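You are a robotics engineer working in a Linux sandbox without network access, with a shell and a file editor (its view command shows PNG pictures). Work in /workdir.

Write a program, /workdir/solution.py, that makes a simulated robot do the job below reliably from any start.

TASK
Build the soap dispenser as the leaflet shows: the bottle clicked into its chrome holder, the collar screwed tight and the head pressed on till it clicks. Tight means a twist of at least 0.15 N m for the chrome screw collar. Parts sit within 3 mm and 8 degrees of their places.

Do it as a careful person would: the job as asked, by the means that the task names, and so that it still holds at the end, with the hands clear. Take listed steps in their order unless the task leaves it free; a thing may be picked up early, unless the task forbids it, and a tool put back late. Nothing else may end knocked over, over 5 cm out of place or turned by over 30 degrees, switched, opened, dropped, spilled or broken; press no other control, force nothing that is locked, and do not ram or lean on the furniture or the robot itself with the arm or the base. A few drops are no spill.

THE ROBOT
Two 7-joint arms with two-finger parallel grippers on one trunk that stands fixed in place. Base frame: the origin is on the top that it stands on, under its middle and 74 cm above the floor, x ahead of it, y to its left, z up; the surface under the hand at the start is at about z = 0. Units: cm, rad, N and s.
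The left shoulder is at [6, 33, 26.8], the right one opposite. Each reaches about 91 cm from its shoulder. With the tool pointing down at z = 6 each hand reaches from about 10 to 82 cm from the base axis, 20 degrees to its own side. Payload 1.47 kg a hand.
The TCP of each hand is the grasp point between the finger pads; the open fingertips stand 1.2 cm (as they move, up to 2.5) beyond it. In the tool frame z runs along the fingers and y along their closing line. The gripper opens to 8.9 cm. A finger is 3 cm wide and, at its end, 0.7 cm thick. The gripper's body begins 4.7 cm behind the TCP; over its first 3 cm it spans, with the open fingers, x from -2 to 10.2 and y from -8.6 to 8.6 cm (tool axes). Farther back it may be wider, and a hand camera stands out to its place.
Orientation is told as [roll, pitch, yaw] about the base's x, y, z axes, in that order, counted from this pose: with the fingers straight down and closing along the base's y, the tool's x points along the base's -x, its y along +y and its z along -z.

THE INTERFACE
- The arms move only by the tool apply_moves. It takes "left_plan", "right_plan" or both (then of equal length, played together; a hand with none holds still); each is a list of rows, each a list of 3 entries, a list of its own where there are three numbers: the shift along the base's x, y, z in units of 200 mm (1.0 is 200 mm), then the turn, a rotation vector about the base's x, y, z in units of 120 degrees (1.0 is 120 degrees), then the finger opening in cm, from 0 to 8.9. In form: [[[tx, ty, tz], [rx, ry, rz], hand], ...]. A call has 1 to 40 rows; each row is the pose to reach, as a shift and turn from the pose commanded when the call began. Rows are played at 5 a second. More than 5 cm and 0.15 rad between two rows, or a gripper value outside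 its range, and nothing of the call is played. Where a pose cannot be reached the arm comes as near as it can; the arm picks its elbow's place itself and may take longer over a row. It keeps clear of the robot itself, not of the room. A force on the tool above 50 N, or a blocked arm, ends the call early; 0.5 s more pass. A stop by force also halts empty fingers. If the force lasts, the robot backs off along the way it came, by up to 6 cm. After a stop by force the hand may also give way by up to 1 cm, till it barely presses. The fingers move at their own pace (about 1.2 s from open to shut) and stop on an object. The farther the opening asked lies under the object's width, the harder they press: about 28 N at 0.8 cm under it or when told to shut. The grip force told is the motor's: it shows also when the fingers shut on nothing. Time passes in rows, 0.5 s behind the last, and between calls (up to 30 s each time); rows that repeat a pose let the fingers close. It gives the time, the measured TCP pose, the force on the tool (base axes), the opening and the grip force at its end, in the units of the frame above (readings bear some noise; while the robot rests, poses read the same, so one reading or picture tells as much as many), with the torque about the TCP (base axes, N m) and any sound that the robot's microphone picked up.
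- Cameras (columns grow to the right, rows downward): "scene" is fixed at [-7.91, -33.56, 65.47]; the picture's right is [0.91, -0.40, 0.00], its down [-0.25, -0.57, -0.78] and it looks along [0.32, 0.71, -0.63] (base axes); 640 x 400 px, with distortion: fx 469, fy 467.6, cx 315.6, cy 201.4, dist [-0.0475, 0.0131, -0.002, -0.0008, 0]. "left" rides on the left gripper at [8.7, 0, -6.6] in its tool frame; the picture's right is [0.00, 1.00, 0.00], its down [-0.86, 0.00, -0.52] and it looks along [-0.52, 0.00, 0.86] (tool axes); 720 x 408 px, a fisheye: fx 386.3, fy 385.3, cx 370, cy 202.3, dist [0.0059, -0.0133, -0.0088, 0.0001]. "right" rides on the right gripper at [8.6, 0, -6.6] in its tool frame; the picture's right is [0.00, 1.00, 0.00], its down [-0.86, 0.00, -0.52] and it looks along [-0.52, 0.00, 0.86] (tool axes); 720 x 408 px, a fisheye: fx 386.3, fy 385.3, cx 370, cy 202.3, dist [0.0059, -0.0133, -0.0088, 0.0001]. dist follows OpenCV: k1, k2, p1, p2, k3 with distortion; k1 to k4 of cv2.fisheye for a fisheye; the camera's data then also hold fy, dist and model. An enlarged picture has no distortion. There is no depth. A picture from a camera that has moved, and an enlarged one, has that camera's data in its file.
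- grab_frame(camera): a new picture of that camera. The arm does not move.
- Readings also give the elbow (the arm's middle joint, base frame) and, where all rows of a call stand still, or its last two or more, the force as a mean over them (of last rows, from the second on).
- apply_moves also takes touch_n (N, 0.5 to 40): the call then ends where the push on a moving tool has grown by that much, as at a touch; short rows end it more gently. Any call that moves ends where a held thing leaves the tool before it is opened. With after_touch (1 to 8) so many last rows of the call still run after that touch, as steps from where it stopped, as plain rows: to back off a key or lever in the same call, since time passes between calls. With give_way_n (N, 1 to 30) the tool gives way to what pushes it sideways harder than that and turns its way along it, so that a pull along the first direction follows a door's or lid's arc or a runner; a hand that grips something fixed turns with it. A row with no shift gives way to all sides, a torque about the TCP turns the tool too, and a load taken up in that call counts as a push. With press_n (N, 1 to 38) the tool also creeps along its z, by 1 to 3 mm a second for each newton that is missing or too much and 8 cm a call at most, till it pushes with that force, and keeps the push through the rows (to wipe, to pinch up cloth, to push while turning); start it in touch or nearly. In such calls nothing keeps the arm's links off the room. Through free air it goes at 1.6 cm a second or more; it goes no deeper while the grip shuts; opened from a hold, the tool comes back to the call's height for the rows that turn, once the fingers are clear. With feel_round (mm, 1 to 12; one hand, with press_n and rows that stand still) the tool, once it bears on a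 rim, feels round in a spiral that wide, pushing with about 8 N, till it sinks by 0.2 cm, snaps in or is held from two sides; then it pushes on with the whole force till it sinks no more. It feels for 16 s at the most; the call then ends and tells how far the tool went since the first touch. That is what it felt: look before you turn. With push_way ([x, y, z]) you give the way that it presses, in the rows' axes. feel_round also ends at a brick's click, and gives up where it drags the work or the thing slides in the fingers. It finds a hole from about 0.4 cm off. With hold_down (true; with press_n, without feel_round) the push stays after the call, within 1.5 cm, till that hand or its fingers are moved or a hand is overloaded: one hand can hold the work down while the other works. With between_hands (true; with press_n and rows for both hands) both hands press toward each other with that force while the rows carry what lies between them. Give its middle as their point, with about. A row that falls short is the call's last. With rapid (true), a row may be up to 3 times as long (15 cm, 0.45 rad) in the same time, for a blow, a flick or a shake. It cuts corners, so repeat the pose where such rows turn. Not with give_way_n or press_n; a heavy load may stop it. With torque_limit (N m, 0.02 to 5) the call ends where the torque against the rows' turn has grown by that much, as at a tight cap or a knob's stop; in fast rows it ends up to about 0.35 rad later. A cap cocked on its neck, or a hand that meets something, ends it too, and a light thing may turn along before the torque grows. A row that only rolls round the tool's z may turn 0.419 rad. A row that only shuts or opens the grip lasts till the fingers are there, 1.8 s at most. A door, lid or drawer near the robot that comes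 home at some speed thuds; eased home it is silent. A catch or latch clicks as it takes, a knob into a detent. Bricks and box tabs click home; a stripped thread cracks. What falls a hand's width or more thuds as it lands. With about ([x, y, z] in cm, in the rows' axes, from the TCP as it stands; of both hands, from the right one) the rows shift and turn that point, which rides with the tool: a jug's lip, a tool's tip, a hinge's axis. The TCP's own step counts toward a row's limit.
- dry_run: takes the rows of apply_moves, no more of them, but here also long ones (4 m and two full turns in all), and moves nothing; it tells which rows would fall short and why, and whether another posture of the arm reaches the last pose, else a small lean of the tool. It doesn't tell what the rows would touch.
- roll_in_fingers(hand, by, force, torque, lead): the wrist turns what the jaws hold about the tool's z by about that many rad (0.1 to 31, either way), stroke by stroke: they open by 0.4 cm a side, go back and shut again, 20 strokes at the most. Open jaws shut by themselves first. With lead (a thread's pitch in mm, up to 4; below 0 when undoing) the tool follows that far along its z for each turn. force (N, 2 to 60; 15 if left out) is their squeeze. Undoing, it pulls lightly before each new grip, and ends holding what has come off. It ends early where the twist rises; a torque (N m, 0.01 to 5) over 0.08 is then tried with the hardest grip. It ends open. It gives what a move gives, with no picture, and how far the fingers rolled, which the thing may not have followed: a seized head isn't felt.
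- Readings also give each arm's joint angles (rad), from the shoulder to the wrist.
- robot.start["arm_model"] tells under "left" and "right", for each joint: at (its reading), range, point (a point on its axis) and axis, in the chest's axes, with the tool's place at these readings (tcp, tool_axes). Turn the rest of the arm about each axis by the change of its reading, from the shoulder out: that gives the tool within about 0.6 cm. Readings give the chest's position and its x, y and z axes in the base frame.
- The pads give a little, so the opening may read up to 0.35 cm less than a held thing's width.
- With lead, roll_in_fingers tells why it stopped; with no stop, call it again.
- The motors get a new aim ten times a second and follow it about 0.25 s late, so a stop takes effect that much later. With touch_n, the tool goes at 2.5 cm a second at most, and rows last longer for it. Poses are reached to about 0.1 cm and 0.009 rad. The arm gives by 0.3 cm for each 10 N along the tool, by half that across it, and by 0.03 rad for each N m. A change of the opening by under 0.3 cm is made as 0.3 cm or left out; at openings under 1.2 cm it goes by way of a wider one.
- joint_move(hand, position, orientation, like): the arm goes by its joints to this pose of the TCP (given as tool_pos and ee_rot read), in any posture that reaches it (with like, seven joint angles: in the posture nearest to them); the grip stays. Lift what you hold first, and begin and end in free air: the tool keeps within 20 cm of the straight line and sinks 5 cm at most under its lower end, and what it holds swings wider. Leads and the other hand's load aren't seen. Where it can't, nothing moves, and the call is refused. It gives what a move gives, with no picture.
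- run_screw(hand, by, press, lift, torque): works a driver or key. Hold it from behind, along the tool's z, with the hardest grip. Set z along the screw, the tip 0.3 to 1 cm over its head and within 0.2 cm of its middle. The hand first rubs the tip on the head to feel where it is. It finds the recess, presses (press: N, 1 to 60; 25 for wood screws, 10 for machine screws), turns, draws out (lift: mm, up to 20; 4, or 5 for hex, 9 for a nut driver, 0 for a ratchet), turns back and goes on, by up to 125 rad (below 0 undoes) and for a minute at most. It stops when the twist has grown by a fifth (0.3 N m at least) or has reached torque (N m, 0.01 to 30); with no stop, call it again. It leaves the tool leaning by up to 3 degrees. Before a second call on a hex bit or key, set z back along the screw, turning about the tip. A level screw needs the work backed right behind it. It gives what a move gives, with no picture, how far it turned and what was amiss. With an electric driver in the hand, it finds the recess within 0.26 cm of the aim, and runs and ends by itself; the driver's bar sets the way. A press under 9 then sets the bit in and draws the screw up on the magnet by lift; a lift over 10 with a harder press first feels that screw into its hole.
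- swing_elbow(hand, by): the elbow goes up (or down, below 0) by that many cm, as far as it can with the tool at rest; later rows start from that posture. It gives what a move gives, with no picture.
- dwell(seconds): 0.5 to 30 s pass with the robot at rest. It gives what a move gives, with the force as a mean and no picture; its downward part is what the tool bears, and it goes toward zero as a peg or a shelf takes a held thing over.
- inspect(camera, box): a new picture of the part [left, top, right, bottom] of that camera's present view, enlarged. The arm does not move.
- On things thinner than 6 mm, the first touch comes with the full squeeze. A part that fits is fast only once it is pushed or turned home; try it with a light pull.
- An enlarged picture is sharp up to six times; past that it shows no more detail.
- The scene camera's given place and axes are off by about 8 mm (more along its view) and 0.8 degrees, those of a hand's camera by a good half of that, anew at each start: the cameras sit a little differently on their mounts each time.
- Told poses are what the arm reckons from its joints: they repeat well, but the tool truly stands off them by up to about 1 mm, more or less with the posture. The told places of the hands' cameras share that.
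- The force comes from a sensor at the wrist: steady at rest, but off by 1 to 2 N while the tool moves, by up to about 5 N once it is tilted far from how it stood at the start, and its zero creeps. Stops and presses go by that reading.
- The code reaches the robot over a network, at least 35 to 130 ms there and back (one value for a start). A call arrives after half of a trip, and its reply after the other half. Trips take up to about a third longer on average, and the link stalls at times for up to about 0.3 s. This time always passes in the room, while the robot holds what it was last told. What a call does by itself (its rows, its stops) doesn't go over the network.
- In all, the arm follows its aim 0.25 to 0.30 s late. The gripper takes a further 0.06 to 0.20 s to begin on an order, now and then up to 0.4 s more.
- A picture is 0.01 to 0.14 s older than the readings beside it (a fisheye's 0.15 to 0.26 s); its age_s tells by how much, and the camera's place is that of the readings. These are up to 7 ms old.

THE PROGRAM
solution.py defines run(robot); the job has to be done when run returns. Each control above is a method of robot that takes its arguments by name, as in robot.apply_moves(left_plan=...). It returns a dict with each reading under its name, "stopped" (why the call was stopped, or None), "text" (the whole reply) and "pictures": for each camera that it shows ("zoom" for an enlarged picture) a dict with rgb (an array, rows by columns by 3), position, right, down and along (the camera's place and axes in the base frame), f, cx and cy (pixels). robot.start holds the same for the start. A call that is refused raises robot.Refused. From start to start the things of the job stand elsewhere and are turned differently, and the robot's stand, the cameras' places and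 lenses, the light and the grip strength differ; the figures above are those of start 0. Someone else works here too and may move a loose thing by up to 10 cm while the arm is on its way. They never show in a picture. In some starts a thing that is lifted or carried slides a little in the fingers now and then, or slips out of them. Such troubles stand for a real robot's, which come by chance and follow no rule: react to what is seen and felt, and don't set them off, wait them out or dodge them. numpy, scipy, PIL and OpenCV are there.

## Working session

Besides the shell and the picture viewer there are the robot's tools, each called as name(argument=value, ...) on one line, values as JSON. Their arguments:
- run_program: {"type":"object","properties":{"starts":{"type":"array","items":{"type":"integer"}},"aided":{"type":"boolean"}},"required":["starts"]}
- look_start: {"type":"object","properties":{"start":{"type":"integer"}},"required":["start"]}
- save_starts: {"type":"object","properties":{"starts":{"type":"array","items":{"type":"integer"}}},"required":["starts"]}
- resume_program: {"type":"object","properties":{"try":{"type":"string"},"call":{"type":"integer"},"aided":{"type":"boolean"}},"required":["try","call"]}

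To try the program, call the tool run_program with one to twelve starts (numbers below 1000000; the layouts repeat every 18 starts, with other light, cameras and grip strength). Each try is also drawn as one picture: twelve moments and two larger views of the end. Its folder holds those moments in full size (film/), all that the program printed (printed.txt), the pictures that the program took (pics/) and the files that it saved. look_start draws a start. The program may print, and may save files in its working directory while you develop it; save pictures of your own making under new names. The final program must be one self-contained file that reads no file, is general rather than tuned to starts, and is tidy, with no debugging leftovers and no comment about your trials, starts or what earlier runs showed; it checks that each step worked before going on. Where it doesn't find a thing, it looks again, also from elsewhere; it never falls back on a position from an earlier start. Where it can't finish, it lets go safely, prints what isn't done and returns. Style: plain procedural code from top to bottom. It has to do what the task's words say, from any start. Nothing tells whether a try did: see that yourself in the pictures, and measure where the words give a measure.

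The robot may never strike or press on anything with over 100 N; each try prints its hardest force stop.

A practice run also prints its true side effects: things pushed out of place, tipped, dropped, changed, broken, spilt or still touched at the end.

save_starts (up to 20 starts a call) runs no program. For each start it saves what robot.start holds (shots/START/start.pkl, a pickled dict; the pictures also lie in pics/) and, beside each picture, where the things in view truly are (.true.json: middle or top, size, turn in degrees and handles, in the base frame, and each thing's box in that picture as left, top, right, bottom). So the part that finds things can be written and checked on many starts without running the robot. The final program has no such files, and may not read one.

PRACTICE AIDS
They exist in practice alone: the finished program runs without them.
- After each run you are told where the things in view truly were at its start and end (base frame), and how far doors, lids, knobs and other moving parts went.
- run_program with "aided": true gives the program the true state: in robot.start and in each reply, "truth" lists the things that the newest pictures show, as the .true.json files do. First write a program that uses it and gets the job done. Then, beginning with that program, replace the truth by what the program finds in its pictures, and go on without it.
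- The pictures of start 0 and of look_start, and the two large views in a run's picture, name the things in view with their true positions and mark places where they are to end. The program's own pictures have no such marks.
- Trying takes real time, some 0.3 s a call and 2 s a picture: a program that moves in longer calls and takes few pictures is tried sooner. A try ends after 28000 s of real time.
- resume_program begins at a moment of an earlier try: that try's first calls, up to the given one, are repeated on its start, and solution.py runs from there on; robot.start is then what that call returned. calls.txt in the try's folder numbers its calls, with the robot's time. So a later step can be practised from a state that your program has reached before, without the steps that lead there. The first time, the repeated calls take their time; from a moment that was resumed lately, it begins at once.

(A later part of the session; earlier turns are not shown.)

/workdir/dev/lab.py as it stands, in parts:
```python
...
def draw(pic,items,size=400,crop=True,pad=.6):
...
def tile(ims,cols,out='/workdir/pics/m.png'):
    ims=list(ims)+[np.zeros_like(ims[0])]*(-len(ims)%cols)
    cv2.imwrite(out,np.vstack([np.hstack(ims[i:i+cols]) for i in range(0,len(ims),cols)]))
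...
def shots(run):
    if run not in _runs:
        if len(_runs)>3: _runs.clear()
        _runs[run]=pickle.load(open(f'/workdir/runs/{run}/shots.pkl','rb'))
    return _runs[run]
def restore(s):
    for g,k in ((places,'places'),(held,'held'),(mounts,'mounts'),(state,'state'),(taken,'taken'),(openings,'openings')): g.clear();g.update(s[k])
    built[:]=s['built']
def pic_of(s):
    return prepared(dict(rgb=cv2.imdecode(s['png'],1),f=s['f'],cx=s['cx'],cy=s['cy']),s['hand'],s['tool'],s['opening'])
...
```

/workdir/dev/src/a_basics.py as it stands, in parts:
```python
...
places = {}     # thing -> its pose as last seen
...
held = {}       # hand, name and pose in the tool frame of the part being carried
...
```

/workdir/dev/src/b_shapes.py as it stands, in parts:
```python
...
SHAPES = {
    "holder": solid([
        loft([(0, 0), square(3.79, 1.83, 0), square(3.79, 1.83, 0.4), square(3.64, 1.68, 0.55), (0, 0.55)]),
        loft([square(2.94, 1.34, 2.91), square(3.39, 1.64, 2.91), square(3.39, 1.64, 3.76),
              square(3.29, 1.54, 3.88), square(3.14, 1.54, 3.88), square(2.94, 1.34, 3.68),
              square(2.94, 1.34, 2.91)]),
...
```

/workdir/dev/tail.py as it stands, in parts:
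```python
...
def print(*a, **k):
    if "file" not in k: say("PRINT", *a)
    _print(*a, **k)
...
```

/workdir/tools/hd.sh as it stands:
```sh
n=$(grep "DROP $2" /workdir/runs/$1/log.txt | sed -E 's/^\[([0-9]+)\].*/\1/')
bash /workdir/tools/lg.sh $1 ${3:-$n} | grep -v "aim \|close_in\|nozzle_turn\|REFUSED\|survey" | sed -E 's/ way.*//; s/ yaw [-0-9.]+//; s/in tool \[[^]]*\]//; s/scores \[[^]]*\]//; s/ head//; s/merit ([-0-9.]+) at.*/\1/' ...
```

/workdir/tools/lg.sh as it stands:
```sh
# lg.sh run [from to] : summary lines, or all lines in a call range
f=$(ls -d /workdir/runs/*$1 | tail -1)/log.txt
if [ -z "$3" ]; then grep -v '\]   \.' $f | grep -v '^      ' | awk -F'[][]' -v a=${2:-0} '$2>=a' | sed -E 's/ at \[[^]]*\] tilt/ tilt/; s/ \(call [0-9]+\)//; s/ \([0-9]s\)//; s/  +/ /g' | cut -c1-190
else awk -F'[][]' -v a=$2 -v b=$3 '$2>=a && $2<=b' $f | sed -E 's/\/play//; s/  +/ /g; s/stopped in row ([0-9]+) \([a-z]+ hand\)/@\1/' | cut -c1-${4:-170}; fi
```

```bash
cd /workdir; f() { bash tools/lg.sh $1 $2 $3 | grep -v "dry\|nozzle" | sed -E 's/Mz [-0-9.]+ //; s/\| TRUE.*//; s/: TOUCH.*/ TOUCH/; s/ at \[[^]]*\]//' | cut -c1-135; }; f 051_start8 3276 3296; echo; f 051_start8 3379 3394; echo; n=$(grep "lower head True" runs/050_start131/log.txt | sed -E 's/^\[([0-9]+)\].*/\1/'); f 050_start131 $((n-8)) $((n+12))
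```

```text
[3276] measure_load scores [-0. -0.] in tool [0.3 0. 2.91] head tilt 0.3 
[3277] . lower/move l [29.95, 23.18, 22.34] F [0.3, -0.2, 0.4] o 3.07 28.5 {'touch_n': 4} 
[3278] . lower/move l [29.87, 23.2, 21.3] F [0.3, -0.3, 0.5] o 3.07 28.0 {'touch_n': 4} 
[3279] . lower/move l [29.88, 23.19, 20.97] F [-0.3, -0.3, 0.9] o 3.07 27.7 {'touch_n': 2.5} @6 TOUCH
[3280] . lower/press l [29.9, 23.2, 20.98] F [-1.0, -0.5, 4.0] o 3.07 28.3 
[3281] . lower/press l [29.91, 23.18, 20.99] F [0.4, -0.5, 1.2] o 3.07 27.8 
[3282] . lower/move l [29.91, 23.18, 21.61] F [0.4, -0.3, 0.5] o 3.07 27.8 
[3283] . lower/move l [30.45, 23.03, 21.38] F [0.2, -0.1, -0.1] o 3.07 28.0 {'touch_n': 4} 
[3284] . lower/move l [30.57, 22.99, 20.9] F [0.2, -0.3, 1.2] o 3.07 27.8 {'touch_n': 2.5} @9 TOUCH
[3284] lower head True bottom [30. 20.98 17.46] (0s)
[3285] . leave_in/press l [30.6, 23.0, 20.85] F [-0.2, -0.7, 4.8] o 3.07 27.8 
[3286] . leave_in/press l [30.61, 22.99, 20.82] F [-0.5, -0.3, 7.7] o 3.07 28.3 
[3287] . leave_in/press l [30.64, 23.09, 20.81] F [-0.3, -0.9, 11.8] o 3.07 27.5 
[3288] . leave_in/press l [30.67, 22.97, 20.69] F [0.2, 0.2, 14.8] o 3.07 28.2 HEARD snap
[3289] . leave_in/press l [30.65, 22.96, 20.71] F [0.7, -0.6, 1.5] o 3.07 27.6 
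[3290] . let_go/grip l [30.65, 22.96, 20.7] F [0.1, -0.6, 0.7] o 3.68 0.0 
[3291] . let_go/grip l [30.65, 22.96, 20.7] F [0.2, -0.3, 0.5] o 4.06 0.0 
[3292] . glide/move l [30.48, 23.06, 24.78] F [0.2, -0.3, 0.3] o 4.06 0.0 
[3295] . glide/move l [31.01, 22.8, 42.09] F [0.2, -0.2, 0.5] o 4.06 0.1 
[3296] . go_to_any/travel/swing l [30.18, 20.98, 30.05] F [0.0, -0.1, 0.3] o 4.06 0.0 

[3379] measure_load scores [-0. -0.] in tool [ 0.3 -0. 2.99] head tilt 0.1 
[3380] . lower/move l [29.95, 23.18, 22.44] F [0.1, -0.5, 0.4] o 3.07 28.2 {'touch_n': 4} 
[3381] . lower/move l [29.84, 23.23, 21.45] F [0.6, -0.3, 0.4] o 3.07 27.4 {'touch_n': 4} 
[3382] . lower/move l [29.92, 23.25, 20.92] F [0.6, -0.1, 0.7] o 3.07 28.7 {'touch_n': 2.5} @8 TOUCH
[3383] . lower/press l [29.92, 23.26, 20.92] F [-0.1, -0.6, 3.5] o 3.07 27.6 
[3384] . lower/press l [29.92, 23.26, 20.92] F [0.4, -0.3, 1.0] o 3.07 27.8 
[3385] . lower/move l [29.84, 23.23, 21.5] F [0.4, -0.5, 0.4] o 3.07 28.3 
[3386] . lower/move l [30.61, 23.06, 21.31] F [0.5, -0.4, 0.3] o 3.07 27.7 {'touch_n': 4} 
[3387] . lower/move l [30.55, 23.07, 20.81] F [0.6, -0.4, 0.9] o 3.07 28.2 {'touch_n': 2.5} @8 TOUCH
[3387] lower head True bottom [30.01 20.99 17.3 ] (0s)
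[3388] . leave_in/press l [30.55, 23.07, 20.81] F [0.4, 0.2, 0.8] o 3.07 27.9 
[3389] . let_go/grip l [30.57, 23.08, 20.82] F [0.3, -0.4, 0.3] o 3.68 0.0 
[3390] . let_go/grip l [30.57, 23.08, 20.81] F [0.5, -0.2, 0.4] o 4.06 0.1 
[3391] . glide/move l [30.52, 23.08, 24.93] F [0.9, -0.3, 0.5] o 4.06 0.0 HEARD thud
[3394] . glide/move l [31.02, 22.86, 29.99] F [0.7, -0.2, 0.5] o 4.06 0.1 

[634] . lower/move r [20.25, 9.7, 21.81] F [0.0, -0.2, -0.3] o 3.07 27.4 {'touch_n': 4} 
[635] . lower/move r [20.19, 9.73, 21.29] F [0.1, -0.1, 0.4] o 3.07 27.9 {'touch_n': 2.5} @9 TOUCH
[636] . lower/press r [20.19, 9.75, 21.29] F [-0.6, -0.4, 2.2] o 3.07 27.9 
[637] . lower/press r [20.19, 9.74, 21.29] F [-0.6, -0.2, 2.4] o 3.07 27.3 
[638] . lower/press r [20.19, 9.73, 21.29] F [0.2, 0.1, 3.3] o 3.07 28.3 
[639] . lower/press r [20.19, 9.73, 21.29] F [0.0, 0.2, 0.5] o 3.07 27.6 
[640] . lower/move r [20.17, 9.71, 21.91] F [0.1, -0.3, -0.3] o 3.07 28.1 
[641] . lower/move r [20.69, 10.28, 21.68] F [0.1, -0.2, -0.5] o 3.07 27.9 {'touch_n': 4} 
[642] . lower/move r [20.6, 10.23, 21.12] F [0.0, -0.4, 0.0] o 3.07 27.9 {'touch_n': 2.5} @9 TOUCH
[642] lower head True bottom [19.84 11.01 17.24] (0s)
[643] . leave_in/press r [20.6, 10.24, 21.11] F [-0.5, -0.4, 2.3] o 3.07 27.9 
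[644] . leave_in/press r [20.65, 10.29, 21.05] F [-0.6, -0.6, 4.5] o 3.07 28.4 
[645] . leave_in/press r [20.68, 10.27, 21.05] F [-0.6, -0.9, 8.7] o 3.07 28.5 
[646] . leave_in/press r [20.64, 10.19, 20.85] F [-0.1, 0.1, 8.2] o 3.07 27.8 
[647] . leave_in/press r [20.62, 10.26, 20.8] F [0.1, -1.5, 11.3] o 3.07 28.0 
[648] . leave_in/press r [20.62, 10.25, 20.78] F [0.2, -1.0, 12.7] o 3.07 27.4 
[649] . leave_in/press r [20.64, 10.3, 20.75] F [-0.2, -1.4, 15.6] o 3.07 27.4 
[650] . leave_in/press r [20.63, 10.28, 20.72] F [-0.4, -0.1, 17.1] o 3.07 27.4 
[651] . leave_in/press r [20.65, 10.25, 20.67] F [0.0, -0.1, 19.5] o 3.07 28.1 
[652] . leave_in/press r [20.6, 10.15, 20.24] F [-0.1, -0.4, 14.1] o 3.07 27.8 HEARD snap
[653] . leave_in/press r [20.61, 10.12, 20.23] F [0.1, 0.7, 0.8] o 3.07 28.1 
[654] . let_go/grip r [20.6, 10.12, 20.22] F [0.0, -0.3, -0.2] o 3.63 0.0 
```

```bash
cd /workdir && grep -E "HEARD|DONE|press_on top" runs/051_start8/log.txt | awk -F'[][]' '$2>500' | sed -E 's/Mz [-0-9.]+ //; s/  +/ /g; s/\/play//; s/stopped in.*HEARD/HEARD/' | cut -c1-150 | tail -32; cat > /tmp/h3.py <<'E'
exec(open('/workdir/dev/lab.py').read())
S=[s for s in shots('051_start8') if 3276<=s['n']<=3307]
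ims=[]
for s in S:
    restore(s);p=pic_of(s);t=s['truth']['head'];print(s['n'],t['centre'],t['tilt'],t['n'],s['truth']['piston']['centre'],s['truth']['bottle']['centre'])
    ims.append(draw(p,[(SHAPES['head'],s['tool']@held['pose'] if held else places['head'])],300,pad=1.5))
tile(ims,5)
E
python /tmp/h3.py
```

```text
[507] press_on top 17.34 clicks 1 pops 0 (0s)
[507] build_in ===== piston DONE t=598.7 real=927 clicks 1 pops 0 (22s)
[1028] . lower/press l [29.98, 20.83, 15.06] F [-0.4, -1.3, 2.6] o 4.48 23.9 HEARD pop
[1029] . lower/press l [30.0, 20.83, 15.06] F [-1.6, -0.2, 5.3] o 4.48 23.8 HEARD snap
[2926] . turn_on/roll l [29.97, 21.07, 13.66] F [-0.2, -0.7, 3.7] o 4.54 27.4 {'press_n': 4, 'torque_limit': 0.1} HEARD pop
[2927] . screw_collar/grip l [29.92, 21.07, 13.57] F [0.3, -0.2, 0.7] o 5.57 0.1 HEARD snap
[2931] . turn_on/roll l [30.0, 21.09, 13.64] F [2.2, -0.5, 4.1] o 4.54 22.8 {'press_n': 4, 'torque_limit': 0.1} HEARD pop
[2932] . screw_collar/grip l [29.99, 21.09, 13.64] F [0.0, -0.5, 0.5] o 5.57 0.2 HEARD snap
[2936] . turn_on/roll l [29.96, 21.02, 13.64] F [1.0, 0.1, 3.1] o 4.51 27.6 {'press_n': 4, 'torque_limit': 0.1} HEARD pop
[3004] build_in ===== collar DONE t=3017.8 real=5333 clicks 0 pops 4 (10s)
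[3023] press_on top 12.77 clicks 0 pops 4 (0s)
[3288] . leave_in/press l [30.67, 22.97, 20.69] F [0.2, 0.2, 14.8] o 3.07 28.2 HEARD snap
[3391] . glide/move l [30.52, 23.08, 24.93] F [0.9, -0.3, 0.5] o 4.06 0.0 HEARD thud
[3636] . glide/move l [30.3, 22.65, 25.33] F [0.3, -0.2, 0.5] o 4.06 0.0 HEARD thud
3276 [28.2, 21.0, 22.6] 0 3276 [29.9, 21.0, 14.0] [30.0, 21.0, 6.2]
3300 [30.3, 28.8, 0.9] 74 3300 [30.0, 21.0, 14.0] [30.0, 21.0, 6.2]
3303 [30.3, 28.8, 0.9] 74 3303 [30.0, 21.0, 14.0] [30.0, 21.0, 6.2]
3304 [30.3, 28.8, 0.9] 74 3304 [30.0, 21.0, 14.0] [30.0, 21.0, 6.2]
3307 [30.3, 28.8, 0.9] 74 3307 [30.0, 21.0, 14.0] [30.0, 21.0, 6.2]
```

```bash
cd /workdir && cat > /tmp/snd.py <<'E'
import glob,re,sys
for d in sorted(sum((glob.glob(f'/workdir/runs/{a}*') for a in sys.argv[1:]),[])):
    out=''
    for l in open(d+'/log.txt'):
        m=re.search(r'===== (\w+) DONE',l)
        if m and m.group(1) in('bottle','piston','collar','head'): out+=' |'+m.group(1)[0].upper()+' '
        if 'HEARD' in l: out+=''.join(w[0] for w in re.findall('snap|pop',l.split('HEARD')[1]))
        m=re.search(r'press_on top (12\.[6-9]\d|13\.\d\d)',l)
        if m and '|C' in out: out+=f'(again {m.group(1)})'
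    if 'again' in out or not out.rstrip().endswith('|C s |H'): print(d[14:],out)
E
python /tmp/snd.py 044 045 046 050 051;  bash tools/lg.sh 051_start8 2920 3023 | grep -v dry | sed -E 's/\{.*\}//; s/: TOUCH.*//; s/@([0-9]+):.*(HEARD.*)/@\1 \2/; s/@([0-9]+):.*/@\1/' | cut -c1-120 | awk 'NR<=32 || NR%4==0'
```

```text
044_start102 s |B  |P pspspsp |C s(again 12.86)pss |H 
045_start105 s |B  |P ps |C pss |H 
045_start90 s |B ps |P pspsp |C s(again 12.79)s |H 
045_start91 s |B  |P pspspsp |C s(again 12.81)sps |H 
045_start92 s |B  |P  |C sps |H 
045_start93 s |B  |P pspsps |C sps |H 
045_start94 s |B  |P pspspsp |C s(again 12.78)spsps |H 
045_start99 s |B  |P pspspsp |C s(again 12.78)sps |H 
046_start113 
046_start118 s |B  |P pspspsp |C s(again 12.81)s |H 
046_start120 s |B  |P psps |C pss |H 
050_start135 s |B  |P p |C s(again 12.85)s |H 
050_start138 s |B  |P psps |C psps(again 12.79)
051_start1 s |B  |P pspsps |C 
051_start16 s |B  |P pspsp |C s(again 12.77)s |H 
051_start2 s |B  |P pspsp
051_start6 s |B  |P pspsps |C sps |H 
051_start8 s |B  |P pspspsp |C (again 12.77)s
 seal at [30.04 21.01 11.77] tilt 0.0 | TRUE [30.0, 21.0, 11.8] tilt 0 yaw 74.0 (call 561) err [ 0.04 0.01 -0.03]
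[2923] . roll_to/roll l [29.98, 21.09, 13.76] F [0.4, 0.0, 0.9] Mz 0.08 o 5.5 0.1 
[2924] . screw_collar/move l [29.99, 21.09, 13.72] F [0.2, -0.4, 0.2] Mz 0.07 o 5.5 0.0 
[2925] . screw_collar/grip l [30.0, 21.1, 13.73] F [0.4, -0.4, 0.7] Mz 0.07 o 4.54 27.4 
[2926] . turn_on/roll l [29.97, 21.07, 13.66] F [-0.2, -0.7, 3.7] Mz 0.1 o 4.54 27.4  HEARD pop
[2927] . screw_collar/grip l [29.92, 21.07, 13.57] F [0.3, -0.2, 0.7] Mz 0.08 o 5.57 0.1 HEARD snap
[2928] . roll_to/roll l [29.97, 21.1, 13.54] F [0.3, -0.4, 0.5] Mz 0.1 o 5.57 0.0 
[2929] . screw_collar/move l [29.93, 21.12, 13.7] F [0.2, -0.3, 0.5] Mz 0.08 o 5.57 0.0 
[2930] . screw_collar/grip l [29.94, 21.11, 13.71] F [-0.1, -0.8, 0.5] Mz 0.08 o 4.54 22.5 
[2931] . turn_on/roll l [30.0, 21.09, 13.64] F [2.2, -0.5, 4.1] Mz 0.1 o 4.54 22.8  HEARD pop
[2932] . screw_collar/grip l [29.99, 21.09, 13.64] F [0.0, -0.5, 0.5] Mz 0.07 o 5.57 0.2 HEARD snap
[2933] . roll_to/roll l [29.87, 21.18, 13.5] F [-0.2, -0.4, 0.6] Mz 0.07 o 5.57 0.0 
[2934] . screw_collar/move l [30.09, 21.06, 13.71] F [0.1, -0.4, 0.4] Mz 0.08 o 5.57 0.2 
[2935] . screw_collar/grip l [29.96, 20.99, 13.74] F [-2.5, -2.6, 1.4] Mz 0.07 o 4.51 27.1 
[2936] . turn_on/roll l [29.96, 21.02, 13.64] F [1.0, 0.1, 3.1] Mz 0.09 o 4.51 27.6  HEARD pop
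[2937] . screw_collar/grip l [29.85, 21.04, 13.54] F [0.2, -0.6, 0.4] Mz 0.08 o 5.63 0.0 
[2938] . roll_to/roll l [29.85, 21.0, 13.51] F [0.3, -0.3, 0.6] Mz 0.08 o 5.63 0.0 
[2939] . screw_collar/move l [30.01, 21.08, 13.81] F [0.1, -0.4, 0.4] Mz 0.07 o 5.63 0.1 
[2940] . screw_collar/grip l [29.98, 21.06, 13.8] F [-0.3, -0.8, 0.6] Mz 0.08 o 4.51 27.3 
[2941] . screw_collar/grip l [29.98, 21.06, 13.8] F [0.5, -0.5, 0.5] Mz 0.07 o 5.63 0.1 
[2942] . roll_to/roll l [29.98, 21.06, 13.79] F [0.1, -0.8, 0.3] Mz 0.08 o 5.63 0.1 
[2943] . screw_collar/move l [29.97, 21.03, 13.68] F [0.2, -0.4, 0.3] Mz 0.08 o 5.63 0.0 
[2944] . screw_collar/grip l [29.97, 21.03, 13.69] F [0.1, -0.6, 0.5] Mz 0.08 o 4.51 27.3 
[2945] . screw_collar/grip l [29.97, 21.03, 13.68] F [0.1, -0.5, 0.5] Mz 0.08 o 5.63 0.1 
[2946] . roll_to/roll l [29.97, 21.03, 13.68] F [0.4, -0.4, 0.5] Mz 0.08 o 5.63 0.1 
[2947] . screw_collar/move l [29.98, 21.05, 13.78] F [0.1, -0.5, 0.4] Mz 0.07 o 5.63 0.0 
[2948] . screw_collar/grip l [29.98, 21.04, 13.79] F [0.1, -0.6, 0.8] Mz 0.07 o 4.51 27.4 
[2949] . screw_collar/grip l [29.98, 21.05, 13.79] F [0.4, -0.6, 0.5] Mz 0.07 o 5.63 0.0 
[2950] . roll_to/roll l [29.97, 21.05, 13.79] F [0.3, -0.4, 0.4] Mz 0.07 o 5.63 0.0 
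[2951] . screw_collar/move l [29.98, 21.03, 13.67] F [0.4, -0.5, 0.7] Mz 0.07 o 5.63 0.1 
[2952] . screw_collar/grip l [29.99, 21.03, 13.68] F [0.3, -0.6, 0.9] Mz 0.08 o 4.51 28.2 
[2953] . screw_collar/grip l [29.98, 21.03, 13.67] F [0.1, -0.7, 0.7] Mz 0.07 o 5.63 0.1 
[2957] . screw_collar/grip l [29.97, 21.03, 13.71] F [0.3, -0.7, 0.4] Mz 0.07 o 5.63 0.1 
[2961] . screw_collar/grip l [29.97, 21.02, 13.71] F [0.3, -0.7, 0.6] Mz 0.07 o 5.63 0.1 
[2965] . turn_on/roll l [29.99, 21.03, 13.74] F [-1.3, 0.4, 5.9] Mz 0.09 o 4.51 27.3  
[2969] . screw_collar/grip l [29.97, 21.05, 13.68] F [-0.2, -0.9, 0.5] Mz 0.07 o 4.48 21.6 
[2973] . screw_collar/move l [29.97, 21.12, 13.78] F [0.3, -0.6, 0.8] Mz 0.08 o 5.6 0.0 
[2977] . roll_to/roll l [29.87, 21.13, 13.49] F [0.2, -0.5, 0.1] Mz 0.07 o 5.63 0.1 
[2981] . screw_collar/grip l [29.93, 21.05, 13.47] F [0.4, -0.5, 0.6] Mz 0.08 o 5.57 0.0 
[2985] . turn_on/roll l [29.98, 21.07, 13.69] F [2.3, -0.7, 2.9] Mz 0.11 o 4.54 28.0  
[2989] . screw_collar/grip l [30.01, 21.11, 13.76] F [-0.6, -1.0, 0.9] Mz 0.08 o 4.51 22.2 
[2993] . turn_on/roll l [29.99, 21.1, 13.71] F [0.3, -0.3, 0.8] Mz 0.08 o 4.48 27.1 
[2997] . turn_on/roll l [29.99, 21.13, 13.71] F [-0.4, -0.7, 0.6] Mz 0.41 o 4.48 26.7 
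[3003] . glide/move l [34.06, 25.12, 23.95] F [0.3, -0.6, 0.1] Mz 0.07 o 5.6 0.2 
[3008] . go_to_any/travel/swing l [30.14, 20.95, 29.94] F [0.0, -0.5, 0.1] Mz 0.08 o 5.6 0.0 
[3013] . come_down/move l [29.94, 21.07, 16.93] F [0.3, -0.2, 0.5] Mz 0.08 o 2.59 0.2  
[3017] . press_on/press l [29.97, 21.07, 15.26] F [-1.5, 0.4, 4.9] Mz 0.1 o 2.62 0.5 
[3021] . press_on/press l [29.94, 21.08, 15.24] F [-1.9, -0.6, 18.3] Mz 0.08 o 2.69 2.2 
 seal at [30.04 21.01 11.77] tilt 0.0 | TRUE [29.9, 21.0, 11.7] tilt 0 yaw 71.0 (call 3078) err [0.14 0.01 0.07]
 seal at [30.04 21.01 11.77] tilt 0.0 | TRUE [30.0, 21.0, 11.8] tilt 0 yaw 71.0 (call 3583) err [ 0.04 0.01 -0.03]
```

```bash
cd /workdir && g() { bash tools/lg.sh $1 $2 $3 | grep -v "dry\|TRUE" | sed -E 's/\{.*\}//; s/: TOUCH.*(HEARD.*)/ \1/; s/: TOUCH.*//; s/@([0-9]+):.*(HEARD.*)/@\1 \2/; s/@([0-9]+):.*/@\1/; s/Mz [-0-9.]+ //' | cut -c1-110; }; g 051_start8 3015 3023; for r in 050_start135 045_start94; do echo $r; n=$(grep "collar DONE" runs/$r/log.txt | sed -E 's/^\[([0-9]+)\].*/\1/'); g $r $n 9999 | grep -B1 -E "HEARD|press_on top" | grep -v "^--"; done; grep -h "bottle" runs/051_start8/log.txt | tail -3 | cut -c1-200; ls runs/051_start8; grep -m2 -i "heard\|snap" runs/051_start8/calls.txt | cut -c1-300
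```

```text
[3015] . come_down/move l [29.93, 21.06, 15.89] F [0.1, -0.4, 0.3] o 2.59 0.0  
[3016] . press_on/move l [29.95, 21.07, 15.27] F [-0.1, -0.5, 1.2] o 2.59 0.1  @9
[3017] . press_on/press l [29.97, 21.07, 15.26] F [-1.5, 0.4, 4.9] o 2.62 0.5 
[3018] . press_on/press l [29.96, 21.06, 15.26] F [-0.5, 1.4, 8.4] o 2.62 0.1 
[3019] . press_on/press l [29.97, 21.07, 15.26] F [-1.9, 0.2, 12.5] o 2.62 1.0 
[3020] . press_on/press l [29.98, 21.06, 15.25] F [-3.0, 1.1, 16.3] o 2.69 2.1 
[3021] . press_on/press l [29.94, 21.08, 15.24] F [-1.9, -0.6, 18.3] o 2.69 2.2 
[3022] . press_on/press l [29.84, 21.1, 15.3] F [0.3, -0.8, 0.6] o 2.3 0.1 @1
[3023] . glide/move l [29.81, 21.12, 26.49] F [0.3, -0.7, 0.3] o 2.62 0.1 
[3023] press_on top 12.77 clicks 0 pops 4 (0s)
050_start135
[754] . press_on/press l [25.05, 25.89, 15.41] F [-1.3, 1.2, 16.8] o 2.68 1.8 
[755] . press_on/press l [25.07, 25.93, 15.35] F [-1.6, -0.8, 20.1] o 2.32 2.2 HEARD snap
[757] . glide/move l [25.06, 26.0, 26.45] F [0.4, 0.2, -0.1] o 2.6 0.1 
[757] press_on top 12.85 clicks 1 pops 1 (0s)
[879] . leave_in/press l [24.39, 25.72, 20.57] F [-0.3, 0.7, 24.1] o 3.08 28.2 
[880] . leave_in/press l [24.45, 25.83, 20.12] F [-1.5, 0.0, 21.4] o 3.04 28.0 HEARD snap
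[912] . glide/move l [24.96, 25.95, 26.28] F [0.0, 0.3, 0.5] o 1.32 0.1 
[912] press_on top 19.09 clicks 2 pops 0 (0s)
045_start94
[697] . press_on/press r [24.98, -24.01, 15.28] F [-0.3, -1.5, 17.8] o 2.59 1.2 
[698] . press_on/press r [24.98, -24.06, 15.28] F [0.3, -1.3, 20.9] o 2.63 2.4 HEARD snap
[700] . glide/move r [25.0, -24.03, 26.48] F [0.2, -0.7, -0.4] o 2.55 0.1 
[700] press_on top 12.78 clicks 1 pops 4 (0s)
[763] . leave_in/press r [24.79, -23.97, 20.45] F [-0.9, -1.4, 24.6] o 3.07 28.2 
[764] . leave_in/press r [24.74, -24.07, 20.01] F [-0.6, -0.2, 20.9] o 3.07 28.2 HEARD snap
[789] . press_on/press r [25.07, -23.99, 21.56] F [-0.1, -0.3, 24.1] o 1.41 0.9 
[790] . press_on/press r [25.05, -24.12, 21.46] F [0.4, -3.6, 25.5] o 0.3 0.1 HEARD pop
[798] . glide/move r [24.89, -24.05, 26.48] F [0.2, -0.5, -0.1] o 1.26 0.0 
[798] press_on top 18.98 clicks 1 pops 1 (0s)
[824] . press_on/press r [24.99, -23.91, 21.56] F [-0.5, 0.3, 16.1] o 1.29 0.1 
[825] . press_on/press r [24.98, -23.98, 21.56] F [-0.7, 1.0, 19.2] o 1.29 1.0 HEARD snap
[827] . press_on/press r [24.98, -23.9, 21.52] F [-0.8, -0.1, 26.2] o 1.33 1.4 
[828] . press_on/press r [25.02, -23.97, 21.51] F [-2.2, 0.5, 29.5] o 1.33 2.4 HEARD pop
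[829] . press_on/press r [24.98, -23.96, 21.52] F [-1.7, -0.1, 31.3] o 1.37 2.0 HEARD snap
[831] . glide/move r [24.84, -24.01, 26.42] F [-0.1, -0.6, -0.4] o 1.26 0.1 
[831] press_on top 19.10 clicks 2 pops 2 (0s)
      bottle at [29.98 20.94  6.22] tilt 0.0 | TRUE [30.0, 21.0, 6.2] tilt 0 yaw -93.0 (call 3429) err [-0.02 -0.06  0.02]
      bottle at [29.98 20.94  6.22] tilt 0.0 | TRUE [30.0, 21.0, 6.2] tilt 0 yaw -93.0 (call 3583) err [-0.02 -0.06  0.02]
      bottle at [29.98 20.94  6.22] tilt 0.0 | TRUE [30.0, 21.0, 6.2] tilt 0 yaw -93.0 (call 3674) err [-0.02 -0.06  0.02]
calls.txt
film
film.png
log.txt
pics
printed.txt
shots.pkl
solution.py
```

```bash
cd /workdir; grep "^\[3022\]" runs/051_start8/log.txt | cut -c60-250; grep -h -o "HEARD .*" runs/04[4-8]*/log.txt runs/05*/log.txt | sort | uniq -c | sort -rn; echo; grep -h "press/play.*stopped" runs/04[4-8]*/log.txt runs/05*/log.txt | sed -E 's/^\[[0-9]+\] +\. ([a-z_\/]+) .* o ([0-9.]+) .*stopped in row [0-9]+ \([a-z ]+\): (.{30}).*/\1 \3/' | sort | uniq -c; echo; grep -h "HEARD pop" runs/04[4-8]*/log.txt runs/05*/log.txt | awk '{print $3}' | sort | uniq -c | sort -rn; echo;  grep -h "HEARD snap" runs/04[4-8]*/log.txt runs/05*/log.txt | awk '{print $3}' | sort | uniq -c | sort -rn
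```

```text
, -0.8, 0.6] Mz 0.07 o 2.3 0.1  stopped in row 1 (left hand): the held thing left the tool; the commanded p 
    243 HEARD snap
    127 HEARD pop
     22 HEARD thud
      2 HEARD thud, thud
      1 HEARD thud, thud, thud

     29 press_on/press/play the held thing left the tool; 

     54 turn_on/roll/play
     45 screw_collar/grip/play
      9 press_on/press/play
      7 lower/press/play
      5 lower/move/play
      5 leave_in/press/play
      2 carry/travel/swing

     91 screw_collar/grip/play
     90 press_on/press/play
     52 leave_in/press/play
      6 lower/press/play
      2 lower/move/play
      2 let_go/grip/play
```

```bash
cd /workdir && cat > /tmp/snd2.py <<'E'
import glob,re,sys,collections
R=collections.defaultdict(list)
for d in sorted(sum((glob.glob(f'/workdir/runs/{a}*') for a in sys.argv[1:]),[])):
    stage='bottle';prev=0;po=0
    order=["bottle", "seal", "chamber", "ball", "spring", "piston", "collar", "head","end"]
    for l in open(d+'/log.txt'):
        m=re.search(r'===== (\w+) DONE',l)
        if m: stage=order[order.index(m.group(1))+1]
        m=re.search(r'\. (\w+)/press/play . \[(.*?)\] F \[(.*?)\].* o ([0-9.]+)',l)
        if m:
            f=float(m.group(3).split(',')[2]);z=float(m.group(2).split(',')[2])
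            k=stage+(' again' if stage=='head' and z<17 else '')+' '+m.group(1)
            for w in ('HEARD snap','HEARD pop','left the tool'):
                if w in l: R[k+' '+w].append(round(max(prev,f)))
            prev=f
for k in sorted(R): print(k,len(R[k]),sorted(R[k]))
E
python /tmp/snd2.py 044 045 046 048 050 051
```

```text
ball press_on HEARD snap 1 [20]
bottle press_on HEARD snap 64 [12, 14, 14, 14, 14, 15, 15, 15, 16, 17, 17, 17, 17, 17, 17, 18, 18, 18, 18, 18, 18, 19, 19, 19, 19, 19, 19, 19, 19, 20, 20, 20, 20, 20, 20, 20, 20, 20, 20, 21, 21, 21, 21, 21, 21, 21, 21, 21, 21, 21, 21, 21, 22, 22, 22, 22, 23, 23, 23, 24, 24, 24, 24, 25]
bottle press_on left the tool 13 [12, 18, 19, 19, 19, 19, 20, 20, 20, 21, 23, 24, 24]
chamber leave_in HEARD pop 2 [0, 3]
chamber leave_in HEARD snap 1 [3]
chamber press_on HEARD pop 2 [10, 11]
chamber press_on HEARD snap 2 [10, 11]
collar lower HEARD pop 6 [0, 0, 2, 3, 3, 4]
collar lower HEARD snap 5 [0, 0, 3, 5, 5]
head again press_on HEARD snap 9 [17, 19, 20, 20, 20, 20, 21, 21, 22]
head again press_on left the tool 4 [18, 18, 20, 20]
head leave_in HEARD pop 3 [24, 25, 26]
head leave_in HEARD snap 51 [13, 14, 14, 15, 15, 15, 16, 17, 17, 17, 17, 17, 18, 18, 18, 18, 18, 18, 18, 19, 19, 20, 20, 20, 20, 20, 21, 21, 21, 22, 22, 22, 22, 23, 23, 23, 24, 24, 24, 24, 25, 25, 25, 26, 27, 27, 27, 28, 28, 28, 29]
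head press_on HEARD pop 7 [23, 26, 26, 29, 30, 30, 33]
head press_on HEARD snap 14 [16, 16, 16, 16, 17, 18, 19, 19, 19, 29, 31, 33, 41, 42]
head press_on left the tool 9 [30, 31, 32, 32, 33, 33, 33, 33, 34]
piston lower HEARD pop 1 [9]
piston lower HEARD snap 1 [9]
seal press_on left the tool 3 [25, 29, 34]
```

```bash
cd /workdir && bash tools/hd.sh 051_start1 head | grep -v NONE | tail -24; n=$(grep "force on the tool passed" runs/051_start1/log.txt | head -1 | sed -E 's/^\[([0-9]+)\].*/\1/'); bash tools/lg.sh 051_start1 $((n-6)) $((n+2)) 200 | grep -v TRUE; grep "leaflet at" runs/051_start1/log.txt | tail -1;  bash tools/hd.sh 051_start1 seal | head -8
```

```text
[1371] find_near score 0.06 tilt 76.5 | TRUE [50.9, 18.8, 3.2] tilt 134 err [-29.29 -10.6 -1.72]
[1371] PRINT Mishap: the is not where it was seen
[1387] PRINT Mishap: the is not on the dispenser
[1483] comb_table tilt 74.0 | TRUE [50.9, 18.8, 3.2] tilt 134 err [-15.84 55.69 -2.31] (23s)
[1494] find_near score 0.29 tilt 74.0 | TRUE [50.9, 18.8, 3.2] tilt 134 err [-7.13 61.48 -2.31]
[1506] plan_grasp goalz 16.9 left pitch 50 width 3.12 0.88
[1514] find_near score 0.02 tilt 74.0 | TRUE [50.9, 18.8, 3.2] tilt 134 err [-7.13 61.48 -2.31]
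[1527] find_near score 0.28 tilt 74.0 | TRUE [50.9, 18.8, 3.2] tilt 134 err [-14.88 73.04 -2.31]
[1539] plan_grasp goalz 16.9 left pitch 50 width 3.12 0.91
[1547] find_near score -0.02 tilt 74.0 | TRUE [50.9, 18.8, 3.2] tilt 134 err [-14.88 73.04 -2.31]
[1558] find_near score 0.28 tilt 74.0 | TRUE [50.9, 18.8, 3.2] tilt 134 err [-17.76 67.04 -2.31]
[1570] plan_grasp goalz 16.9 left pitch -50 width 3.12 0.65
[1578] find_near score -0.00 tilt 74.0 | TRUE [50.9, 18.8, 3.2] tilt 134 err [-17.76 67.04 -2.31]
[1589] find_near score 0.03 tilt 74.0 | TRUE [50.9, 18.8, 3.2] tilt 134 err [-17.76 67.04 -2.31]
[1589] PRINT Mishap: the is not where it was seen
[1684] comb_table tilt 74.0 | TRUE [50.9, 18.8, 3.2] tilt 134 err [-13.04 57.48 -2.31] (24s)
[1695] find_near score 0.01 tilt 74.0 | TRUE [50.9, 18.8, 3.2] tilt 134 err [-13.04 57.48 -2.31]
[1695] PRINT Mishap: the is not where it was seen
[1710] PRINT Mishap: the is not on the dispenser
[1804] comb_table tilt 74.0 | TRUE [50.9, 18.8, 3.2] tilt 134 err [ 5.96 50.13 -2.31] (23s)
[1816] plan_grasp goalz 16.9 left pitch 40 width 3.12 0.57
[1822] PRINT Mishap: stopped in row 3 (left hand): the force on the tool passed its limit at 50 N (the readings are from
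[1825] PRINT Not done:
[1825] END cpu 638 real 3093
[1816] plan_grasp head goalz 16.9 left pitch 40 width 3.12 merit 0.57 at [54.97 70.9 3.33] way [0. 0. 8.] (3s)
[1817] . close_in/grip l [26.1, 44.96, 45.02] F [1.7, 1.1, -0.2] Mz 0.0 o 4.13 0.1 
[1818] . close_in/travel/swing l [32.08, 58.7, 41.96] F [1.7, 3.3, -0.4] Mz -0.18 o 4.13 0.1 
[1820] . glide/move l [54.9, 70.95, 18.14] F [1.9, 3.3, -0.6] Mz -0.2 o 4.13 0.1 
[1822] . glide/move l [55.05, 71.11, 14.24] F [1.9, 3.6, 1.3] Mz -0.22 o 4.13 0.0 @3: the force on the tool passed its limit at 50 
[1822] PRINT Mishap: @3: the force on the tool passed its limit at 50 N (the readings are from after the stop); the commanded pose is now the measured one
[1824] . glide/move l [32.0, 58.66, 41.87] F [2.3, 3.6, -0.7] Mz -0.25 o 4.13 0.1 
      leaflet at [60.27 15.49 13.25] tilt 0.0 | TRUE [60.2, 15.4, 13.3] tilt 0 yaw -95.0 (call 1720) err [ 0.07  0.09 -0.05]
[222] PRINT DROP seal [30. 21. 16.]
[224] PRINT Mishap: the seal has slipped out over the dispenser
[239] see_on_dispenser score [0.21 0.28] seal tilt 10.8 | TRUE [32.9, 31.3, 0.5] tilt 180 err [ -2.93 -10.19 11.28]
[246] press_on top 12.02 clicks 1 pops 0
[257] PRINT Mishap: the seal is not on the dispenser
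[272] see_on_dispenser score [0.25 0.29] seal tilt 14.3 | TRUE [32.9, 31.3, 0.5] tilt 180 err [ -3.18 -10.5 12.26]
[279] press_on top 11.98 clicks 1 pops 0
[290] PRINT Mishap: the seal is not on the dispenser
```

```bash
cd /workdir && ls dev dev/src && wc -l dev/src/*.py && cat dev/build.sh && cat dev/ed.py
```

```text
dev:
am.py
ba0.py
base0.py
build.sh
drop.py
e1.py
e10.py
e11.py
e2.py
e3.py
e4.py
e5.py
e6.py
e7.py
e8.py
e9.py
ed.py
fit1.py
fit2.py
fit3.py
flip.py
geo0.py
holders.pkl
kin0.py
lab.py
m15.pkl
mounts.pkl
pl
pl_old
src
src_bak1
src_bak2
src_bak3
src_bak4
src_bak5
src_bak6
src_bak7
src_bak8
src_bak9
tail.py
vis0.py

dev/src:
a_basics.py
b_shapes.py
c_vision.py
d_search.py
e_arm.py
f_scene.py
g_plan.py
h_handle.py
i_steps.py
   91 dev/src/a_basics.py
  148 dev/src/b_shapes.py
  216 dev/src/c_vision.py
  157 dev/src/d_search.py
  344 dev/src/e_arm.py
  148 dev/src/f_scene.py
  208 dev/src/g_plan.py
  367 dev/src/h_handle.py
  454 dev/src/i_steps.py
 2133 total
cd /workdir; cat dev/src/*.py > solution.py; [ "$1" = final ] || cat dev/tail.py >> solution.py; python -c "import solution" && wc -l solution.py
import glob
def sub(a,b):
    hits=[f for f in sorted(glob.glob('/workdir/dev/src/*.py')) if a in open(f).read()]
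    assert len(hits)==1 and open(hits[0]).read().count(a)==1,(hits,a)
    s=open(hits[0]).read();open(hits[0],'w').write(s.replace(a,b))
def redef(code):
    import re
    name=re.match(r'\s*def (\w+)',code).group(1);rep(name,code)
def rep(name,code):
    import re
    for f in sorted(glob.glob('/workdir/dev/src/*.py')):
        s=open(f).read();m=re.search(r'^def '+name+r'\(.*?\n(?=\n\n\S|\n*\Z)',s,re.S|re.M)
        if m:
            code=code.strip('\n')
            open(f,'w').write(s[:m.start()]+(code+'\n'+s[m.end():] if code else s[m.end()+2:]));return
    raise KeyError(name)
```

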